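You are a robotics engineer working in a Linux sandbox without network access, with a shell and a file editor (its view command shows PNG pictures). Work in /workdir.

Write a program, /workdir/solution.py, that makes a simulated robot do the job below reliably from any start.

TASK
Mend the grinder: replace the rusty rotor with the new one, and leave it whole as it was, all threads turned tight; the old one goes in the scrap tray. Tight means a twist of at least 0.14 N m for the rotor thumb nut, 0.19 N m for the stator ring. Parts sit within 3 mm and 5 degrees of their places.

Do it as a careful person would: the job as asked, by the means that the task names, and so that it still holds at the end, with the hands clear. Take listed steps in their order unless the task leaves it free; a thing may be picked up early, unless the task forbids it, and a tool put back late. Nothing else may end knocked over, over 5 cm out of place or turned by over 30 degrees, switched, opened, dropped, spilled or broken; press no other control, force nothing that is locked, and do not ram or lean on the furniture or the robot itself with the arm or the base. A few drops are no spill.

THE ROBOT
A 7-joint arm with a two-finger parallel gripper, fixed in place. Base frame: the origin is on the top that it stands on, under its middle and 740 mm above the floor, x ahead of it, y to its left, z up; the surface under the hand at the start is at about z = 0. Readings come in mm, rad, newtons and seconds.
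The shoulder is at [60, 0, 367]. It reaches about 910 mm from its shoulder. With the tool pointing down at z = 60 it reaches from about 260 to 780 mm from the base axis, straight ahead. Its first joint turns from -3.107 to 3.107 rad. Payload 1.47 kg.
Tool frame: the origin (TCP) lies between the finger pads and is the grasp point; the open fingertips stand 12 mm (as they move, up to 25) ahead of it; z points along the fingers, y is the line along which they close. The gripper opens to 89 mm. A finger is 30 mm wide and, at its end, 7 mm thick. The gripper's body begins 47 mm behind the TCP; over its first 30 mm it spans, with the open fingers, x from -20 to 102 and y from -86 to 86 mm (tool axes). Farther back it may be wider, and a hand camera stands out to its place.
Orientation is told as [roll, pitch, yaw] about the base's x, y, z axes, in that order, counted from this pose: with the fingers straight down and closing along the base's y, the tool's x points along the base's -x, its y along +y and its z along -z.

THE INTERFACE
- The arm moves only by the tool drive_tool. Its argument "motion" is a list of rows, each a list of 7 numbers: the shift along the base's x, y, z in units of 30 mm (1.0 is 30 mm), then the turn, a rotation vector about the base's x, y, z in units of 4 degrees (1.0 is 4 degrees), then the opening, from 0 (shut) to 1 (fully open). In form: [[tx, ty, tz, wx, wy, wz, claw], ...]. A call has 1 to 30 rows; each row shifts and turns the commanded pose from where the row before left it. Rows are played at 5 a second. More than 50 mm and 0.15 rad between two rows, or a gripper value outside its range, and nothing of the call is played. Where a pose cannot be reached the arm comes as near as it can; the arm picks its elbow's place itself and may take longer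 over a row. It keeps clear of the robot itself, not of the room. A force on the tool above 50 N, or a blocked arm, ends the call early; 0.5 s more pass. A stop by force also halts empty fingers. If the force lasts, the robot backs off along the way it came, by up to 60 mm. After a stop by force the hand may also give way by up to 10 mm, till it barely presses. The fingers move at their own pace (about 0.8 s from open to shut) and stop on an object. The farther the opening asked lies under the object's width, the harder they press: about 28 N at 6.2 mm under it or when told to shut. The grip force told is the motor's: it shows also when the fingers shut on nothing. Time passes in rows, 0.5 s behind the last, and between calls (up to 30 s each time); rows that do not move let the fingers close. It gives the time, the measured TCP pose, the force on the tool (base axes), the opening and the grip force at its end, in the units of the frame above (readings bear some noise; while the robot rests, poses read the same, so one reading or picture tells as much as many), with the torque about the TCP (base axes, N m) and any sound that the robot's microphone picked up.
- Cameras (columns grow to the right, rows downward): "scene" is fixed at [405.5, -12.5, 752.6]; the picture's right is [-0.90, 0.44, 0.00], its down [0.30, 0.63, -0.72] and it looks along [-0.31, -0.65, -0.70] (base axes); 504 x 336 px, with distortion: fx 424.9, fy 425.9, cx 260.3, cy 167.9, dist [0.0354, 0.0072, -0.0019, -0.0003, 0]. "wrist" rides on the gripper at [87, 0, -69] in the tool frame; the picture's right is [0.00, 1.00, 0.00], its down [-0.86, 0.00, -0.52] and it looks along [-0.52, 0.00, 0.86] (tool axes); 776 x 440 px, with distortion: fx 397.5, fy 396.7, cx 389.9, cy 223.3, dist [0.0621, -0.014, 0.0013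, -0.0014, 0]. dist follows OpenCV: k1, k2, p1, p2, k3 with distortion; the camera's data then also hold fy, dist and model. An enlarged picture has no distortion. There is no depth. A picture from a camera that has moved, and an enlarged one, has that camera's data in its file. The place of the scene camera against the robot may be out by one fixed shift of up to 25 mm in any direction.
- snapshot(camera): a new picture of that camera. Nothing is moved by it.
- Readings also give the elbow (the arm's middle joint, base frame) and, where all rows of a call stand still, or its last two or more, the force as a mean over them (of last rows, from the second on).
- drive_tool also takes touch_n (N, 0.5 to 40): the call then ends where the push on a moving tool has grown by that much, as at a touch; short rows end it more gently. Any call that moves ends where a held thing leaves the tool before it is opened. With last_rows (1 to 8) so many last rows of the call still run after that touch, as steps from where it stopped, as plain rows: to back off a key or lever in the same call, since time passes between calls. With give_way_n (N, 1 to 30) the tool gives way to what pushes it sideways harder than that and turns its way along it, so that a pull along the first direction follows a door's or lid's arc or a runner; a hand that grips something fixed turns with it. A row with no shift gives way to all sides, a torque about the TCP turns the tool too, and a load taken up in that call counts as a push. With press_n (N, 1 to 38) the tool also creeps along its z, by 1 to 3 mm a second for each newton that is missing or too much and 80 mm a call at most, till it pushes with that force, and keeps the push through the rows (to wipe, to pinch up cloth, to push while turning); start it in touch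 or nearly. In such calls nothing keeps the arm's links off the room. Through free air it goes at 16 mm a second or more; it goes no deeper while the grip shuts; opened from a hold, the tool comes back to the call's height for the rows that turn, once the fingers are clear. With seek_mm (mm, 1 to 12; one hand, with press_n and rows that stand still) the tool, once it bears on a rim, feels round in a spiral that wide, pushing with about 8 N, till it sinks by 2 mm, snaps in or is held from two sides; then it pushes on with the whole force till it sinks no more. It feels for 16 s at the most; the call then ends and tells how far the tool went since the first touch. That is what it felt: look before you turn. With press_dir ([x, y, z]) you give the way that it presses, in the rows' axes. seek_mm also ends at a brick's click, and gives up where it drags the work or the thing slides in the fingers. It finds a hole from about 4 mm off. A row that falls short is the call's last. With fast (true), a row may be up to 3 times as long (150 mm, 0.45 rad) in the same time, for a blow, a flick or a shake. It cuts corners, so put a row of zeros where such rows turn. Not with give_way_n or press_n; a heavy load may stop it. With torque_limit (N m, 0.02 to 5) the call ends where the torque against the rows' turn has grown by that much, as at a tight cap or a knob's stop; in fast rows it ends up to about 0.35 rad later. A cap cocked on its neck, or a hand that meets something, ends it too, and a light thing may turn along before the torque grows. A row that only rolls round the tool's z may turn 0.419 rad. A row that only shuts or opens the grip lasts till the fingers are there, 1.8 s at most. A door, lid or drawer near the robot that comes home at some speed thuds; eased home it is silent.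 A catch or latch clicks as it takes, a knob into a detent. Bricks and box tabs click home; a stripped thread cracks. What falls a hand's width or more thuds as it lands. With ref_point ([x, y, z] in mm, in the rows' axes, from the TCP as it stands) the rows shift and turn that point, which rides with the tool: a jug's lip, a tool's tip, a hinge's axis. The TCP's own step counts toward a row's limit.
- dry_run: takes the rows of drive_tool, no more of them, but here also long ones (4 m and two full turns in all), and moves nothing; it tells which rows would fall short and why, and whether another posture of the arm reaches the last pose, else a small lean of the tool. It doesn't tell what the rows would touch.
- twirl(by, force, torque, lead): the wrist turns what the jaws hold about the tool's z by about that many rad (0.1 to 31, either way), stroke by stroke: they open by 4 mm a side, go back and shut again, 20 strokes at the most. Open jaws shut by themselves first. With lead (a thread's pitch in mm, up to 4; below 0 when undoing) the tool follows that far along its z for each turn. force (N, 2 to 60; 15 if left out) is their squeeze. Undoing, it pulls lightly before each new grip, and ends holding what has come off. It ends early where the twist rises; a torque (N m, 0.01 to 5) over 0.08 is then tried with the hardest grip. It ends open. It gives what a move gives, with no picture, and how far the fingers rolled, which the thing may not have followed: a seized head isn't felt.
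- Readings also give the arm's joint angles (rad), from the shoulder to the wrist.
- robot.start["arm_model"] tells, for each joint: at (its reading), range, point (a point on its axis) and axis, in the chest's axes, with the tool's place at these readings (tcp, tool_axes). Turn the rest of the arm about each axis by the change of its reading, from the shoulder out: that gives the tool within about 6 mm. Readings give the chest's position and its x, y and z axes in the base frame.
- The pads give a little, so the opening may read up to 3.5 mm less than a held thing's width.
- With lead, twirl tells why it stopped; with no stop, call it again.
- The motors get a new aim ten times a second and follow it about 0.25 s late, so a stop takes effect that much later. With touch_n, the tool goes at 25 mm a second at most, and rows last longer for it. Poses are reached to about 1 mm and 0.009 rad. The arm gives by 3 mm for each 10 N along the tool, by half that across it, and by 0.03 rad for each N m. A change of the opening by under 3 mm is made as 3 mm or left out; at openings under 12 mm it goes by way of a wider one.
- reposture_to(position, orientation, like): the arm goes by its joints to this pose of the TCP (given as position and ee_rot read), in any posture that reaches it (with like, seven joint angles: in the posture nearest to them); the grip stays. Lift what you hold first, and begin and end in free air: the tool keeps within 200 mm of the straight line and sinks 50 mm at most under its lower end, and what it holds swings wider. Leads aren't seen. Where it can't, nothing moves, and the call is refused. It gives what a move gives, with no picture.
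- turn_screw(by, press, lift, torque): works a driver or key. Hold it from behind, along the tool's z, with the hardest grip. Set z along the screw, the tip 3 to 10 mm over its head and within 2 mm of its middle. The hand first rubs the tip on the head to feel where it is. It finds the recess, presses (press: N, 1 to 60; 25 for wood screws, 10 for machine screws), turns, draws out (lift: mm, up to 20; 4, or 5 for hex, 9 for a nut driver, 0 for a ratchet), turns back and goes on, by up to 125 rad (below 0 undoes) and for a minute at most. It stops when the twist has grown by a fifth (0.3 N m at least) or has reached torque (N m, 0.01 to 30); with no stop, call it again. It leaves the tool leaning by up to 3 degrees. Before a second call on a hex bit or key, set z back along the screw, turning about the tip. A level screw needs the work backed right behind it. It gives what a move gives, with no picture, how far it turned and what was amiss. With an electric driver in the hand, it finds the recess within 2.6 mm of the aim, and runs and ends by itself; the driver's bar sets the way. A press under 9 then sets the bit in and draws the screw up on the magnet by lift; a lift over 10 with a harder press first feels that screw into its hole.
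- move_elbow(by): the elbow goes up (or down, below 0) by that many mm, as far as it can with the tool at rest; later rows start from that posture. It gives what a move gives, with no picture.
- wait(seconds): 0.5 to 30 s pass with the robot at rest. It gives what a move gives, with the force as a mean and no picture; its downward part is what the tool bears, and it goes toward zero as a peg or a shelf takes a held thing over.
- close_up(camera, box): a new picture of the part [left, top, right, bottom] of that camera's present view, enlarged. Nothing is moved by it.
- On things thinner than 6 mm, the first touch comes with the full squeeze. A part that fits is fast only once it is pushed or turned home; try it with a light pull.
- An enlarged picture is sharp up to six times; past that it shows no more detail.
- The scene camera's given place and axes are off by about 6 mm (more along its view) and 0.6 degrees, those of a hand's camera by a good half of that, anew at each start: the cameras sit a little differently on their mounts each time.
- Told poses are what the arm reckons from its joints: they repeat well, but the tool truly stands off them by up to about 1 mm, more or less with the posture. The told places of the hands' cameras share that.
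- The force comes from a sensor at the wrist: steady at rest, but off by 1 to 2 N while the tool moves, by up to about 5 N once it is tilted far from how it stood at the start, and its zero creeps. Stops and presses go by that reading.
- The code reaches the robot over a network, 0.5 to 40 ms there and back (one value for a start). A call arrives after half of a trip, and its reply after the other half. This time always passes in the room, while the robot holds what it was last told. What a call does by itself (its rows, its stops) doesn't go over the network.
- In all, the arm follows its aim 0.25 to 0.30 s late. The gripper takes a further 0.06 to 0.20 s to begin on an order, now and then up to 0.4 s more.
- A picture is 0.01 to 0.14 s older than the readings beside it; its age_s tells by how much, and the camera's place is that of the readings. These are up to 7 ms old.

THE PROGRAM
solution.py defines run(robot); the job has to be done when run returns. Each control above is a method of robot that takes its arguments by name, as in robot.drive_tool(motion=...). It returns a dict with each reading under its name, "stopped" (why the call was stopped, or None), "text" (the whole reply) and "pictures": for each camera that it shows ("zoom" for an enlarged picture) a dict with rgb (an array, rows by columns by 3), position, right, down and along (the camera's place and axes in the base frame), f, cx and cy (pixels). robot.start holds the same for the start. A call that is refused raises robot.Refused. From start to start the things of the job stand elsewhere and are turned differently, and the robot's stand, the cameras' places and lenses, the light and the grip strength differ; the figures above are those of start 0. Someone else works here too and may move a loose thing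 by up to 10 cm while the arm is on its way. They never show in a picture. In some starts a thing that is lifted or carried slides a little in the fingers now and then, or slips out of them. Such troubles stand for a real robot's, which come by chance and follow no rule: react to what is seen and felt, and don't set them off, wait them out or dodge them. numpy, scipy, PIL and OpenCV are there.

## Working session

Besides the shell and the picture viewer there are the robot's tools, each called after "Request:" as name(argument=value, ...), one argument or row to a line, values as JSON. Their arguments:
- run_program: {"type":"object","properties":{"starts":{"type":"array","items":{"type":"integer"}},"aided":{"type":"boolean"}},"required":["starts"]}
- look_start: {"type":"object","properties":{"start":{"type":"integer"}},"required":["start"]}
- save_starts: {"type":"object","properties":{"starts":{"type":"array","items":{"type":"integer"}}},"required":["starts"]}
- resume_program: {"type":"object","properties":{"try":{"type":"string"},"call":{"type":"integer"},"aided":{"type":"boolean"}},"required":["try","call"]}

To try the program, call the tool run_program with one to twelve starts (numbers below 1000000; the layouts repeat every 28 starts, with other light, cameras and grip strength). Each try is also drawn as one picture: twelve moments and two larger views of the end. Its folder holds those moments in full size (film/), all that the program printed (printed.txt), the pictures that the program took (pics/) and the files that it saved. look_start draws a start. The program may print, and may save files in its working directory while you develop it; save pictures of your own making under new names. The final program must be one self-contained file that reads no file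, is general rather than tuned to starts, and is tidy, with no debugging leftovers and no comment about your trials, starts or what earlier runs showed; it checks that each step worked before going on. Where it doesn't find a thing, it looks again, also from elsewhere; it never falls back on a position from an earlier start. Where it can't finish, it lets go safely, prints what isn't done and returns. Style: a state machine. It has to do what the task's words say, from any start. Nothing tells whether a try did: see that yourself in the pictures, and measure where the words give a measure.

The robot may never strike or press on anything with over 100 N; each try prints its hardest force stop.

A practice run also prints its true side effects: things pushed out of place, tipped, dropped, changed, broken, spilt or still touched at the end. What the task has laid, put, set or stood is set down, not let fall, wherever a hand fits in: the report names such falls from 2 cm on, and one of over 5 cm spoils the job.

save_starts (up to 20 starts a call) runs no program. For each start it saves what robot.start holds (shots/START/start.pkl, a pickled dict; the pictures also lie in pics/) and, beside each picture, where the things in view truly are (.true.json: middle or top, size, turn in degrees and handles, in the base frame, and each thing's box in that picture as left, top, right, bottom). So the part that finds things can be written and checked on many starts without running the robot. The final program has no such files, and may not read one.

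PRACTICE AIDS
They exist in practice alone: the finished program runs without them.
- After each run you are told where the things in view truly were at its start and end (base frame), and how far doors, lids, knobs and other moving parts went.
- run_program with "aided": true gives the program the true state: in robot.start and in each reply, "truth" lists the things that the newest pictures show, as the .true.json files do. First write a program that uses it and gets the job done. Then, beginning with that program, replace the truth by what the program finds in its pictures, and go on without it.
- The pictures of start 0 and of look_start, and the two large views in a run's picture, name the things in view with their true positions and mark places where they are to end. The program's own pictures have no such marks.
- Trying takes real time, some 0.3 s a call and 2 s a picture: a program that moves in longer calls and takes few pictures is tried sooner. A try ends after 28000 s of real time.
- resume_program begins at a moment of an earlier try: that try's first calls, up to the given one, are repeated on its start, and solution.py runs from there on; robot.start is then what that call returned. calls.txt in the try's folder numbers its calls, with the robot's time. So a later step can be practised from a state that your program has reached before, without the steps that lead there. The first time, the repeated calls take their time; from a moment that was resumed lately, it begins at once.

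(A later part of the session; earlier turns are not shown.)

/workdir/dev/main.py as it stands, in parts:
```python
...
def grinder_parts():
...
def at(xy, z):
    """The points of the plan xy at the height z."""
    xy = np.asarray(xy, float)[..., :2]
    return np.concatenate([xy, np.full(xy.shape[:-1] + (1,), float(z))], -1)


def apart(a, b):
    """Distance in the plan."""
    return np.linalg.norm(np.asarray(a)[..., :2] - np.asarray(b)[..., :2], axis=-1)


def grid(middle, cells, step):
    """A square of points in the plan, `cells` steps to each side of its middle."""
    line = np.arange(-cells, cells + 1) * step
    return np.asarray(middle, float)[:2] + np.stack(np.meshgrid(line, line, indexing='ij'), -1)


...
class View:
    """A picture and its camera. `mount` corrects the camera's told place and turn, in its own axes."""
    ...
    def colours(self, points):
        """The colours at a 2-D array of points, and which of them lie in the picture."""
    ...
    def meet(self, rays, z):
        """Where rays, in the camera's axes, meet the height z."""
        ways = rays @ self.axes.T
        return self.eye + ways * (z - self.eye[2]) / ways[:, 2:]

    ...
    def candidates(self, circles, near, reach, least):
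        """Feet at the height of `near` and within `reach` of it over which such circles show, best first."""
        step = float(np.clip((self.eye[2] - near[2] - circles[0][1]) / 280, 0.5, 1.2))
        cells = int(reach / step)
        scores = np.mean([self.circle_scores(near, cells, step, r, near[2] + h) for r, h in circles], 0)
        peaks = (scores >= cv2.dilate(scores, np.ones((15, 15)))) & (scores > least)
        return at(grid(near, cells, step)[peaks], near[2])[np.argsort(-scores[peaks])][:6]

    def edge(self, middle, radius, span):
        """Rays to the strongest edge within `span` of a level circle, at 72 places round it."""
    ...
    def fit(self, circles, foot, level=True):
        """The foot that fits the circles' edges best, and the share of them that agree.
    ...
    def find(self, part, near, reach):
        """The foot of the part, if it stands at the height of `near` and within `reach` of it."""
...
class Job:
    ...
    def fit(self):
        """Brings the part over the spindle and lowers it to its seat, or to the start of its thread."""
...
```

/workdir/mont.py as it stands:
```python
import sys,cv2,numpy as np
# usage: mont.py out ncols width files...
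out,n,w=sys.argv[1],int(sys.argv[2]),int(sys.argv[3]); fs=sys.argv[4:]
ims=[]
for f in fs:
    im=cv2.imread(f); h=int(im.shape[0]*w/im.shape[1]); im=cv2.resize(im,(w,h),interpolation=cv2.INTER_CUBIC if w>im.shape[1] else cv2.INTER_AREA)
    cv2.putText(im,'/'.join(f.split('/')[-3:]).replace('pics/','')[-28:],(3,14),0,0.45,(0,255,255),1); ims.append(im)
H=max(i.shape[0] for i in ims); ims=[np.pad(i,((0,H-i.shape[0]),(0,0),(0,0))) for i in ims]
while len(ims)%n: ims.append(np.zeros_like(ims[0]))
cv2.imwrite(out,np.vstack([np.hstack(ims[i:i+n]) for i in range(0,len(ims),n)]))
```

```bash
cd /workdir; for n in 0 4 12; do grep -E "^==|^#[0-9]+ dr" runs/015_start$n/log.txt | awk '/^==/{printf "\n%s:",$2; next}{for(i=1;i<=NF;i++) if($i=="j7" && $(i+1)!=l){printf " %s",$(i+1); l=$(i+1)}}' | grep -v ":$" | tr '\n' ';'; echo; echo; done
```

```text
;find_grinder: 1.0 2.4;calibrate_camera: 2.5 1.4 0.1 -1.1 -2.1;survey: -1.6 -1.2 1.6 1.9;locate: 0.5;grasp: 0.6;lift: 0.5;park: 0.4;locate: 0.5;grasp: 0.6 0.5;park: 0.4 0.5;locate: 0.4 2.7;grasp: 2.8;unscrew: -1.7 2.8 -1.7 2.8 -1.7 2.8 -1.7 2.8 -1.7;park: 0.4 0.5 0.6 0.5;check_step: 0.4;locate: 2.7;unscrew: -1.7 2.8 -1.7 2.8 -1.7 2.8 -1.7 2.8 -1.7 2.8 -1.7 2.8 -1.7 2.8 -1.7 2.8 -1.7;park: 1.0;give_up: 0.9;

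;find_grinder: 1.9 2.4;calibrate_camera: 2.5 1.4 0.1 -1.2 -2.1;survey: 0.9 0.3 -2.1 1.0 2.4;locate: 0.0;grasp: 0.1 0.0;park: 0.1 -0.0;grasp: 0.1;park: 0.0 1.3;locate: 2.3;grasp: 2.2;unscrew: -1.9 2.2 2.3 -2.0 2.2 -2.0 2.2 -2.0 2.2 -2.0;park: 0.3 0.4 0.6 0.5;check_step: 0.3;locate: 2.5;unscrew: -1.8 2.5 -1.8 2.5 -1.8 2.5 2.6 -1.8 2.6 2.5 -1.8 2.6 -1.8 2.6 -1.8 2.6 -1.8 2.6 -1.8;park: 0.4 0.5;check_step: 0.4;look_at_tray: 0.0;locate: 0.4;scrap: 0.2 0.4 0.5 0.4;check_step: 0.3;fit: 0.2 0.0 0.1;give_up: 0.0 -0.1;

;find_grinder: -1.7 -2.4;calibrate_camera: -2.5 -1.3 -0.3 1.1 2.1;survey: 0.7 0.3 -2.2 -2.4 -2.5;locate: -0.2;park: -0.3 -0.4 -0.3;locate: -0.2;park: 0.3 0.2 0.1 0.2;locate: 0.3 2.1;grasp: 2.0;unscrew: -2.4 2.0 -2.4 2.0 -2.4 2.0 -2.4 2.0 -2.4;park: 0.0 -0.1 -0.3 -0.2;check_step: -0.1;locate: -0.0 2.1;unscrew: -2.3 2.1 -2.3 2.1 -2.3 2.1 -2.3 2.1 -2.3 2.1 -2.3 2.1 -2.3 2.1 -2.3 2.1 -2.3;park: 1.1;look_at_tray: -0.1;scrap: -0.2 -0.3;check_step: -0.2;locate: -0.3;fit: -0.5;give_up: -0.4;
```

```bash
cd /workdir; cat dev/main.py > solution.py; cat >> solution.py <<'E'
_STD=('t','position','ee_rot','force','ft_torque','grip_width','grip_force','joint angles','elbow',"joints allow a turn about the tool's z of",'chest position','chest axes','mean force')
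def show(tag,r): print(tag,r['position'],r['ee_rot'],r['force'],'t',r['t'],r['stopped'],'||',' | '.join(l for l in r['text'].split('\n') if l.split(':')[0] not in _STD),[k for k in r if k not in _STD],[t['centre'] for t in r['truth'] if t['name']=='new rotor'])
def run(robot):
    Z=[0,0,0,0,0,0,0]
    def mv(x,y,z,n=1,**k): return robot.drive_tool(motion=[[x/30/n,y/30/n,z/30/n,0,0,0,0]]*n,**k)
    show('seek',robot.drive_tool(motion=[Z]*3,press_n=8,seek_mm=3))
    show('rest',mv(0,0,0))
    show('up',mv(0,0,45,9))
    show('side',mv(2.5,0,0))
    show('down',mv(0,0,-45,15,touch_n=4))
    show('seek',robot.drive_tool(motion=[Z]*1,press_n=6,seek_mm=4))
    show('rest',mv(0,0,0))
    show('seek',robot.drive_tool(motion=[Z]*1,press_n=6,seek_mm=4))
    show('rest',mv(0,0,0))
E
```

```text
(no output)
```

Request:
resume_program(
  try="015_start12",
  call=199,
  aided=true,
)

```text
start 12: the program ran to its end; ended at 335 s after 9 calls; force stops 0; side effects: wc rotor is still touched; picture: runs/018_start12/film.png
truly, at the start (base frame, mm): new rotor middle [484.0, 527.0, 21.0], turned 109.0 degrees; grinder hopper middle [580.0, 425.0, 134.0], turned 90.0 degrees; hopper lid middle [580.0, 425.0, 165.0], turned 90.0 degrees; stator ring middle [580.0, 425.0, 89.0], turned 90.0 degrees; scrap top [555.0, 155.0, 13.0], turned 90.0 degrees; grinder leaflet middle [205.0, 367.0, 133.0], turned 92.0 degrees
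truly, at the end (base frame, mm): new rotor middle [580.0, 425.0, 81.0], turned 108.0 degrees; grinder hopper middle [461.0, 271.0, 34.0], turned 46.0 degrees; hopper lid middle [589.0, 271.0, 22.0], turned 78.0 degrees; rotor thumb nut middle [652.0, 336.0, 16.0], turned -177.0 degrees; stator ring middle [443.0, 159.0, 39.0], turned -137.0 degrees; rusty rotor middle [555.0, 154.0, 25.0], turned 67.0 degrees; scrap top [555.0, 155.0, 13.0], turned 90.0 degrees; colloid grinder middle [523.0, 418.0, 56.0], turned 90.0 degrees; grinder kit board middle [535.0, 425.0, 5.0], turned 90.0 degrees; scrap tray middle [555.0, 155.0, 22.0], turned 90.0 degrees; grinder leaflet middle [205.0, 367.0, 133.0], turned 92.0 degrees
se is now the measured one || the tool went since the first touch: [-1.2, -0.8, -22.6] | stopped in row 3: it sank and bears again, or is held from two sides; the commanded pose is now the measured one ['stopped', 'text', 'the tool went since the first touch', 'stopped in row 3', 'truth', 'pictures'] [[580.0, 425.0, 81.0]]
rest [579.0, 425.3, 96.7] [0.004, 0.007, -2.051] [-1.5, -0.5, 0.4] t 315.7 None ||  ['stopped', 'text', 'truth', 'pictures'] [[580.0, 425.0, 81.0]]
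up [578.3, 424.7, 141.0] [0.004, 0.007, -2.051] [-1.3, 0.1, -1.6] t 318.8 None ||  ['stopped', 'text', 'truth', 'pictures'] [[579.0, 425.0, 125.0]]
side [581.3, 425.1, 140.7] [0.004, 0.007, -2.051] [-0.7, 0.0, -1.7] t 319.6 None ||  ['stopped', 'text', 'truth', 'pictures'] [[582.0, 425.0, 125.0]]
down [580.4, 425.3, 129.8] [0.004, 0.007, -2.051] [-1.1, 0.0, -1.4] t 321.2 stopped in row 6: the force on the tool changed by as much as was asked; the commanded pose now lies on the row's line, as far along as the tool got || stopped in row 6: the force on the tool changed by as much as was asked; the commanded pose now lies on the row's line, as far along as the tool got ['stopped', 'text', 'stopped in row 6', 'truth', 'pictures'] [[582.0, 425.0, 114.0]]
seek [578.9, 425.1, 96.9] [-0.003, 0.0, -2.051] [-1.0, 0.4, -0.9] t 326.4 stopped in row 1: it sank and bears again, or is held from two sides; the commanded pose is now the measured one || the tool went since the first touch: [-1.9, -0.4, -33.4] | stopped in row 1: it sank and bears again, or is held from two sides; the commanded pose is now the measured one ['stopped', 'text', 'the tool went since the first touch', 'stopped in row 1', 'truth', 'pictures'] [[580.0, 425.0, 81.0]]
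rest [579.2, 425.2, 97.0] [-0.002, 0.002, -2.051] [-0.9, 0.5, -1.6] t 327.1 None ||  ['stopped', 'text', 'truth', 'pictures'] [[580.0, 425.0, 81.0]]
seek [578.7, 424.6, 96.8] [-0.003, 0.012, -2.047] [-0.8, 0.1, 1.3] t 334.7 stopped in row 1: it sank and bears again, or is held from two sides; the commanded pose is now the measured one || the tool went since the first touch: [-0.7, -0.8, -0.1] | stopped in row 1: it sank and bears again, or is held from two sides; the commanded pose is now the measured one ['stopped', 'text', 'the tool went since the first touch', 'stopped in row 1', 'truth', 'pictures'] [[580.0, 425.0, 81.0]]
rest [578.7, 424.7, 96.8] [-0.003, 0.012, -2.047] [-1.2, 0.0, 1.0] t 335.4 None ||  ['stopped', 'text', 'truth', 'pictures'] [[580.0, 425.0, 81.0]]
```

```bash
cd /workdir; cat > dev/runs.py <<'E'
import re,glob,json,sys,numpy as np,cv2
def load(path):
    d=json.load(open(path.replace('.png','.json'))); d['rgb']=cv2.imread(path)[:,:,::-1].copy(); return d
def shots(run):
    """(call, state, part, file, tcp, ee_rot) per snapshot, and the mount"""
    fs=[f for f in sorted(glob.glob(f'{run}/pics/*.png'),key=lambda f:int(f.split('/')[-1].split('_')[0])) if not f.split('/')[-1].startswith('000_')]
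    out=[]; st=pt=None; mount=np.zeros(6); pose=None
    for l in open(f'{run}/log.txt'):
        m=re.match(r'== (\w+) \[(.*?)\]',l)
        if m: st,pt=m.groups()
        m=re.match(r'#\d+ \w+ t\d+ (\[.*?\]) (\[.*?\])',l)
        if m: pose=[np.array(json.loads(g)) for g in m.groups()]
        m=re.match(r'#(\d+) snapshot',l)
        if m and len(out)<len(fs): out.append((int(m.group(1)),st,pt,fs[len(out)],*(pose or [None,None])))
        if l.startswith('MOUNT'): mount=np.array(json.loads(l[6:]))
    return out,mount
E
cat > dev/t6.py <<'E'
import sys; sys.path.insert(0,'dev')
from runs import *; from main import *
P={p.name:p for p in grinder_parts()}; fs=[]
for run in sys.argv[1:]:
    S,mount=shots(run)
    for call,st,pt,f,tcp,rot in S:
        if st in('grasp','park','fit','scrap'):
            p=P[pt]; v=View(load(f),mount); A=Rotation.from_euler('xyz',rot).as_matrix()*[-1,1,-1]
            near=tcp-[0,0,p.grip]; c=v.candidates(p.circles,near,8,0.1)
            if not len(c): print(call,st,pt,'none'); continue
            foot=c[0]
            for i in range(3): foot,share=v.fit(p.circles,foot,False)
            print(call,st,pt,np.round(A.T@(foot-tcp)-[0,0,p.grip],1),'%.2f'%share)
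            if st!='grasp': fs.append(f)
import subprocess; subprocess.run(['python3','mont.py','pics/m.png','3','640']+fs[:9])
E
python3 dev/t6.py runs/015_start12 runs/015_start4 runs/015_start0
```

```text
42 grasp hopper lid [-0.8  0.8  1. ] 0.58
47 park hopper lid [0.5 0.4 0.2] 0.68
61 grasp hopper [-0.3  1.2  0.8] 0.69
66 park hopper [-0.4 -0.2  1.1] 0.65
80 grasp stator ring [ 0.  -1.5  1.3] 0.24
103 park stator ring [ 0.9 -0.   1. ] 0.21
117 grasp thumb nut [-8.7 -1.1  6. ] 0.95
156 park thumb nut [-6.6 -0.5  9.6] 0.98
173 grasp rusty rotor [0.  0.7 0.7] 0.81
178 scrap rusty rotor [0.2 0.4 0.4] 0.97
192 grasp new rotor [-0.4  0.8  0.2] 1.00
197 fit new rotor [-0.2  0.6  0. ] 1.00
40 grasp hopper lid [-0.3  0.7  1.1] 0.69
45 park hopper lid [-0.6  1.2  0.7] 0.64
59 grasp hopper [-1.   1.   0.5] 0.88
64 park hopper [-0.9 -0.9  1.1] 0.92
78 grasp stator ring [-0.2 -1.2 -0.2] 0.34
101 park stator ring [0.8 0.4 1.4] 0.38
115 grasp thumb nut [-7.4 -1.3  5.6] 0.92
154 park thumb nut [-5.9  1.4  8.2] 0.96
171 grasp rusty rotor [-2.   0.9 -0.2] 0.80
176 scrap rusty rotor [-1.7  0.3  0.2] 0.94
190 grasp new rotor [-2.4  1.3  1.6] 1.00
195 park new rotor [-2.5  1.   1.6] 0.99
208 grasp new rotor [-1.5  0.9  0.7] 1.00
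219 grasp new rotor [-1.2  1.1  0.8] 1.00
224 fit new rotor [-1.4  1.1  1. ] 1.00
39 grasp hopper lid [-0.7  1.   0.8] 0.61
44 park hopper lid [-0.8  0.9  1. ] 0.61
58 grasp hopper [-0.3  1.4  0.1] 0.67
63 park hopper [-0.6  1.1 -0.6] 0.52
77 grasp stator ring [ 1.5 -0.6  0.4] 0.22
100 park stator ring [-1.5 -0.2 -1. ] 0.11
114 grasp thumb nut [-6.4  0.   6.2] 0.93
```

View /workdir/pics/m.png

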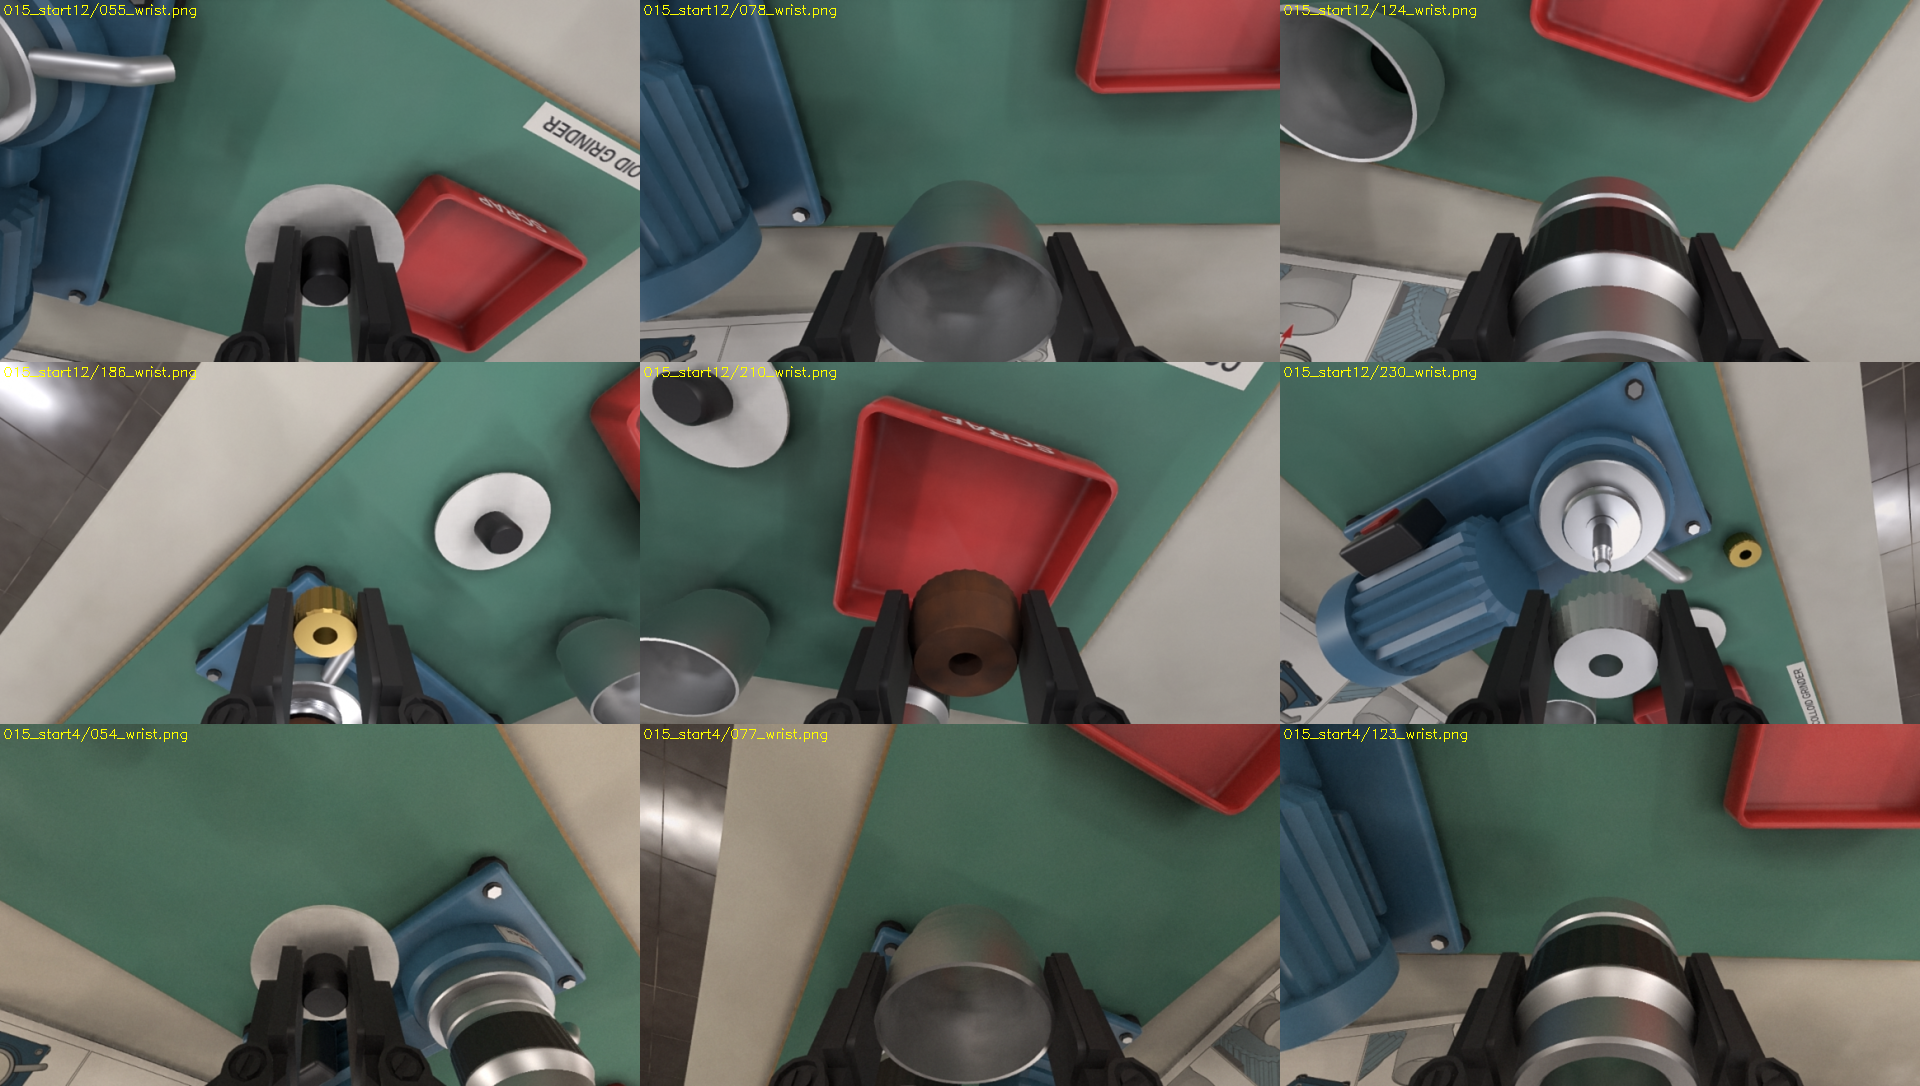

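```bash
cd /workdir; cat > dev/t7.py <<'E'
import sys,pickle; sys.path.insert(0,'dev')
from runs import *; from main import *
for n in (0,4,12,5):
    s=pickle.load(open(f'shots/{n}/start.pkl','rb')); A=Rotation.from_euler('xyz',s['ee_rot']).as_matrix()*[-1,1,-1]; p=s['pictures']['wrist']
    print(n,np.round(A.T@(np.array(p['position'])-s['position']),2),np.round(A.T@p['along'],4),np.round(A.T@p['right'],4))
P={p.name:p for p in grinder_parts()}; ims=[]
for run in sys.argv[1:]:
    S,mount=shots(run)
    for call,st,pt,f,tcp,rot in S:
        if tcp is None: continue
        p=load(f); A=Rotation.from_euler('xyz',rot).as_matrix()*[-1,1,-1]
        if run.endswith('12') and call>30 and call<110: print(call,st,np.round(A.T@(np.array(p['position'])-tcp),2),np.round(A.T@p['right'],4))
        if pt=='thumb nut' and st in('locate','grasp','park','check_step'):
            v=View(p,mount); z={'locate':107,'grasp':107,'park':tcp[2]-15.5,'check_step':23}[st]
            im=v.colours(at(grid(tcp,160,.1),z))[0].clip(0,255).astype(np.uint8).copy(); ims.append(im)
cv2.imwrite('pics/m.png',np.vstack([np.hstack(ims[:4]),np.hstack(ims[4:8])])[...,::-1])
E
python3 dev/t7.py runs/015_start12 runs/015_start4
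```

```text
0 [ 88.14   0.5  -68.62] [-5.184e-01  8.000e-04  8.551e-01] [ 7.e-04  1.e+00 -5.e-04]
4 [ 86.9   -1.34 -69.  ] [-0.516   0.0011  0.8566] [-0.0017  1.     -0.0023]
12 [ 85.76  -0.36 -68.77] [-5.164e-01  8.000e-04  8.563e-01] [ 7.e-04  1.e+00 -5.e-04]
5 [ 88.     0.28 -68.9 ] [-0.5185 -0.0022  0.8551] [-0.0019  1.      0.0015]
32 survey [ 85.72   0.29 -68.73] [ 0.0013  1.     -0.0017]
35 survey [ 85.59  -0.43 -68.9 ] [ 0.0032  1.     -0.0013]
38 locate [ 87.43   0.99 -69.17] [0.0028 1.     0.0016]
42 grasp [ 86.86   1.09 -69.37] [0.0016 1.     0.0012]
47 park [ 87.65   0.73 -68.9 ] [0.0019 1.0001 0.0015]
53 check_step [ 87.38   0.86 -69.03] [2.8e-03 1.0e+00 8.0e-04]
57 locate [ 87.56   0.92 -69.12] [0.0011 1.     0.0013]
61 grasp [ 87.33   1.24 -68.97] [0.0023 1.     0.0013]
66 park [ 87.44   0.16 -68.93] [0.0014 1.     0.0014]
72 check_step [ 87.74   0.26 -68.92] [0.0012 1.     0.0018]
76 locate [ 86.98  -1.03 -69.2 ] [ 2.3e-03  1.0e+00 -7.0e-04]
80 grasp [ 86.83  -1.14 -69.21] [ 2.4e-03  1.0e+00 -9.0e-04]
103 park [ 87.46   0.28 -68.68] [2.2e-03 1.0e+00 6.0e-04]
109 check_step [ 87.35   0.6  -69.03] [0.0012 1.     0.0016]
```

View /workdir/pics/m.png

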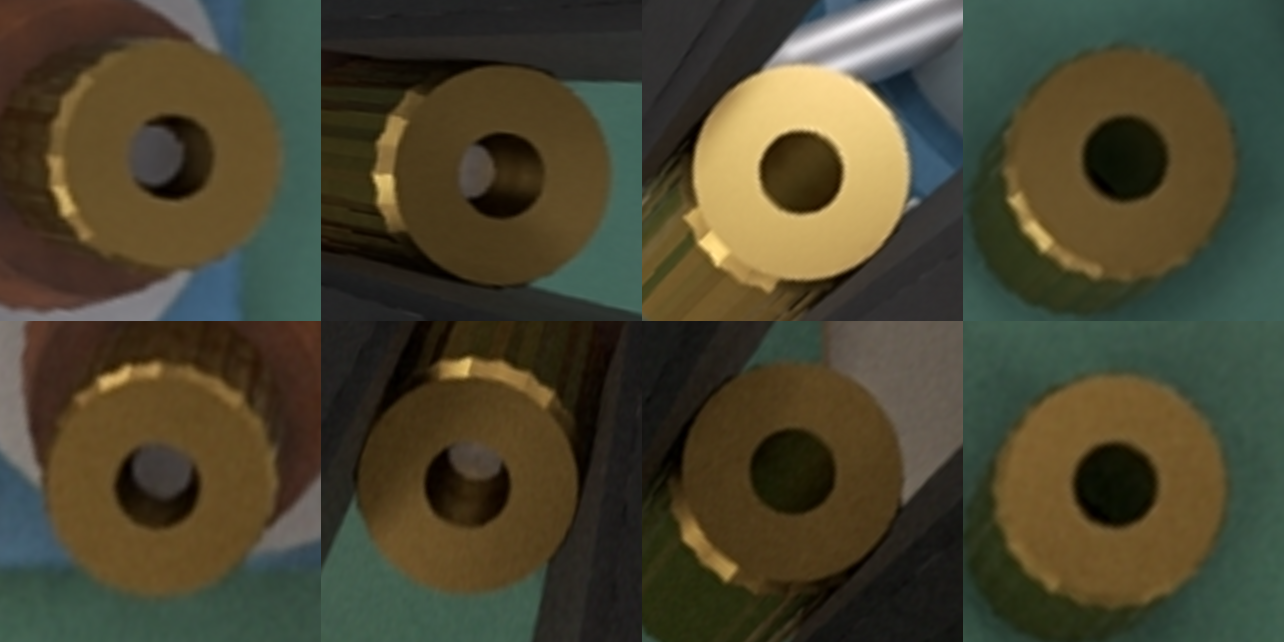

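```bash
cd /workdir; cat > dev/t8.py <<'E'
import sys,pickle; sys.path.insert(0,'dev')
from runs import *; from main import *
from t2 import tool
np.set_printoptions(suppress=True,linewidth=200)
for run in sys.argv[1:]:
    S,mount=shots(run); M=[];b=[];tag=[]
    for call,st,pt,f,tcp,rot in S:
        if tcp is None or 'scene' in f: continue
        p=load(f); A=Rotation.from_euler('xyz',rot).as_matrix()*[-1,1,-1]
        C=np.array([p['right'],p['down'],p['along']]).T
        M.append(np.hstack([C,np.eye(3)[:,:2]])); b.append(np.array(p['position'])-tcp); tag.append(st[:4])
    M=np.array(M); b=np.array(b)
    for sel in (slice(None),slice(0,6)):
        x=np.linalg.lstsq(M[sel].reshape(-1,5),b[sel].ravel(),rcond=None)[0]; r=b-M@x
        print(run,x.round(2),'rms',r.std(0).round(2),'max',abs(r).max(0).round(2))
    print([(t,*e.round(1).tolist()) for t,e in zip(tag,r) if abs(e).max()>.35])
d=[]
for n in range(28):
    s=pickle.load(open(f'shots/{n}/start.pkl','rb')); A=np.diag([-1,1,-1]); p=s['pictures']['wrist']
    d.append(A.T@(np.array(p['position'])-s['position']))
print(np.mean(d,0),np.std(d,0))
E
python3 dev/t8.py runs/015_start12 runs/015_start4 runs/015_start0
```

```text
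runs/015_start12 [   0.17  -38.49 -103.89    0.94   -0.24] rms [0.18 0.16 0.19] max [0.39 0.37 0.35]
runs/015_start12 [   0.18  -38.59 -103.98    0.97   -0.28] rms [0.19 0.19 0.19] max [0.54 0.5  0.37]
[('surv', -0.5, 0.3, 0.1), ('gras', -0.3, -0.4, 0.3), ('park', -0.5, 0.3, 0.0), ('chec', -0.4, 0.0, 0.1), ('gras', 0.2, 0.5, 0.1), ('gras', -0.2, -0.1, -0.4)]
runs/015_start4 [  -0.08  -38.57 -103.87   -0.38   -1.26] rms [0.12 0.13 0.17] max [0.32 0.35 0.48]
runs/015_start4 [  -0.07  -38.66 -103.81   -0.43   -1.24] rms [0.13 0.13 0.17] max [0.39 0.33 0.58]
[('park', -0.2, 0.1, 0.6), ('gras', 0.4, 0.0, 0.1), ('chec', 0.4, 0.2, -0.0)]
runs/015_start0 [  -0.    -38.52 -103.79   -1.31    0.49] rms [0.14 0.15 0.13] max [0.42 0.29 0.33]
runs/015_start0 [  -0.03  -38.51 -103.7    -1.36    0.55] rms [0.14 0.16 0.13] max [0.44 0.38 0.34]
[('loca', -0.0, -0.4, -0.0), ('gras', -0.1, -0.4, 0.3), ('loca', 0.4, 0.0, 0.1)]
[ 87.07857143   0.09285714 -68.79285714] [0.88533978 0.86764401 0.16887986]
```

```bash
cd /workdir; cat > dev/t9.py <<'E'
import sys,pickle; sys.path.insert(0,'dev')
from runs import *; from main import *
np.set_printoptions(suppress=True,linewidth=200)
P={p.name:p for p in grinder_parts()}
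def rz(v,c,r,z):
    x=np.array([r,z],float)
    for span in (2.5,1.2,.8):
        rays=v.edge(at(c,x[1]),x[0],span); P=v.meet(rays,x[1]); w=(v.eye[:2]-c[:2])/apart(v.eye,c); rays=rays[(P[:,:2]-c[:2])@w>0.25*r]
        f=lambda x:apart(v.meet(rays,x[1]),c)-x[0]
        x=least_squares(f,x,loss='cauchy',f_scale=.2).x
    return x.round(2),int((abs(f(x))<.3).sum())
def rad(v,c,r,z):
    rays=v.edge(at(c,z),r,1.0); P=v.meet(rays,z); f=lambda x:apart(P,x[:2])-x[2]
    x=least_squares(f,[*c[:2],r],loss='cauchy',f_scale=.15).x; return (x-[*c[:2],0]).round(2),int((abs(f(x))<.3).sum())
for run in sys.argv[1:]:
    S,mount=shots(run); print(run)
    for call,st,pt,f,tcp,rot in S:
        if st not in('locate','grasp') : continue
        v=View(load(f),mount); p=P[pt]
        if pt=='hopper lid' and st=='locate': G=v.find(p,at(tcp,152),20)
        if apart(tcp,G)>10: continue
        if st=='locate': print(pt,[rad(v,G,r-(.8 if pt=='thumb nut' and r>9 else 0),p.seat+h) for r,h in p.circles],'flange',rad(v,G,35.9,59))
        if pt=='stator ring' and st=='grasp': print('   band',rz(v,G,28.5,91),rz(v,G,28.5,72),rz(v,G,25,101))
E
python3 dev/t9.py runs/015_start12 runs/015_start4 runs/015_start0 | sed 's/array//g'
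```

```text
runs/015_start12
hopper lid [(([-0.03, -0.02, 29.63]), 69)] flange (([ 0.17,  0.3 , 35.82]), 42)
hopper [(([ 0.25, -0.87, 27.32]), 61), (([ 0.22, -0.82, 28.95]), 49)] flange (([-0.01,  0.5 , 35.83]), 46)
stator ring [(([-0.26, -0.67, 17.7 ]), 71), (([-0.28, -0.73, 24.68]), 47)] flange (([-0.46, -0.61, 35.74]), 33)
   band (([29.2 , 90.89]), 11) (([28.65, 73.84]), 20) (([ 23.55, 101.59]), 11)
thumb nut [(([-0.26, -0.64, 11.55]), 42), (([-0.25, -0.1 ,  4.28]), 70)] flange (([-0.46, -0.83, 35.58]), 44)
rusty rotor [(([-0.28, -0.58, 16.07]), 58), (([-0.17, -0.29,  5.08]), 37)] flange (([ 0.17,  0.24, 35.6 ]), 57)
runs/015_start4
hopper lid [(([-0.  ,  0.01, 29.66]), 72)] flange (([ 0.35, -0.57, 35.91]), 43)
hopper [(([-1.08,  0.3 , 27.34]), 51), (([-1.07,  0.27, 28.98]), 42)] flange (([ 0.5 , -0.45, 35.94]), 42)
stator ring [(([-0.48, -0.29, 17.71]), 71), (([-0.5 , -0.11, 24.64]), 62)] flange (([-0.7 , -0.31, 35.79]), 36)
   band (([28.75, 91.72]), 12) (([28.12, 73.98]), 22) (([ 23.72, 100.8 ]), 12)
thumb nut [(([-0.46, -0.24, 11.62]), 47), (([ 0.1 , -0.48,  4.26]), 72)] flange (([-0.84, -0.13, 35.59]), 44)
rusty rotor [(([-0.35, -0.43, 16.03]), 49), (([-0.11, -0.72,  5.06]), 34)] flange (([ 0.32, -0.92, 35.77]), 43)
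runs/015_start0
hopper lid [(([-0.01,  0.01, 29.69]), 71)] flange (([ 0.1 , -0.3 , 35.93]), 35)
hopper [(([-1.05,  0.04, 27.36]), 63), (([-1.07,  0.02, 28.98]), 54)] flange (([ 0.03, -0.6 , 35.77]), 42)
stator ring [(([-0.44,  0.3 , 17.8 ]), 66), (([-0.36,  0.35, 24.86]), 59)] flange (([-0.51,  0.43, 35.78]), 35)
   band (([29.3 , 88.91]), 13) (([28.73, 73.61]), 22) (([23.56, 99.76]), 11)
thumb nut [(([-0.1 , -0.16, 11.15]), 38), (([-0.04, -0.05,  4.32]), 71)] flange (([-0.74,  0.37, 35.79]), 48)
```

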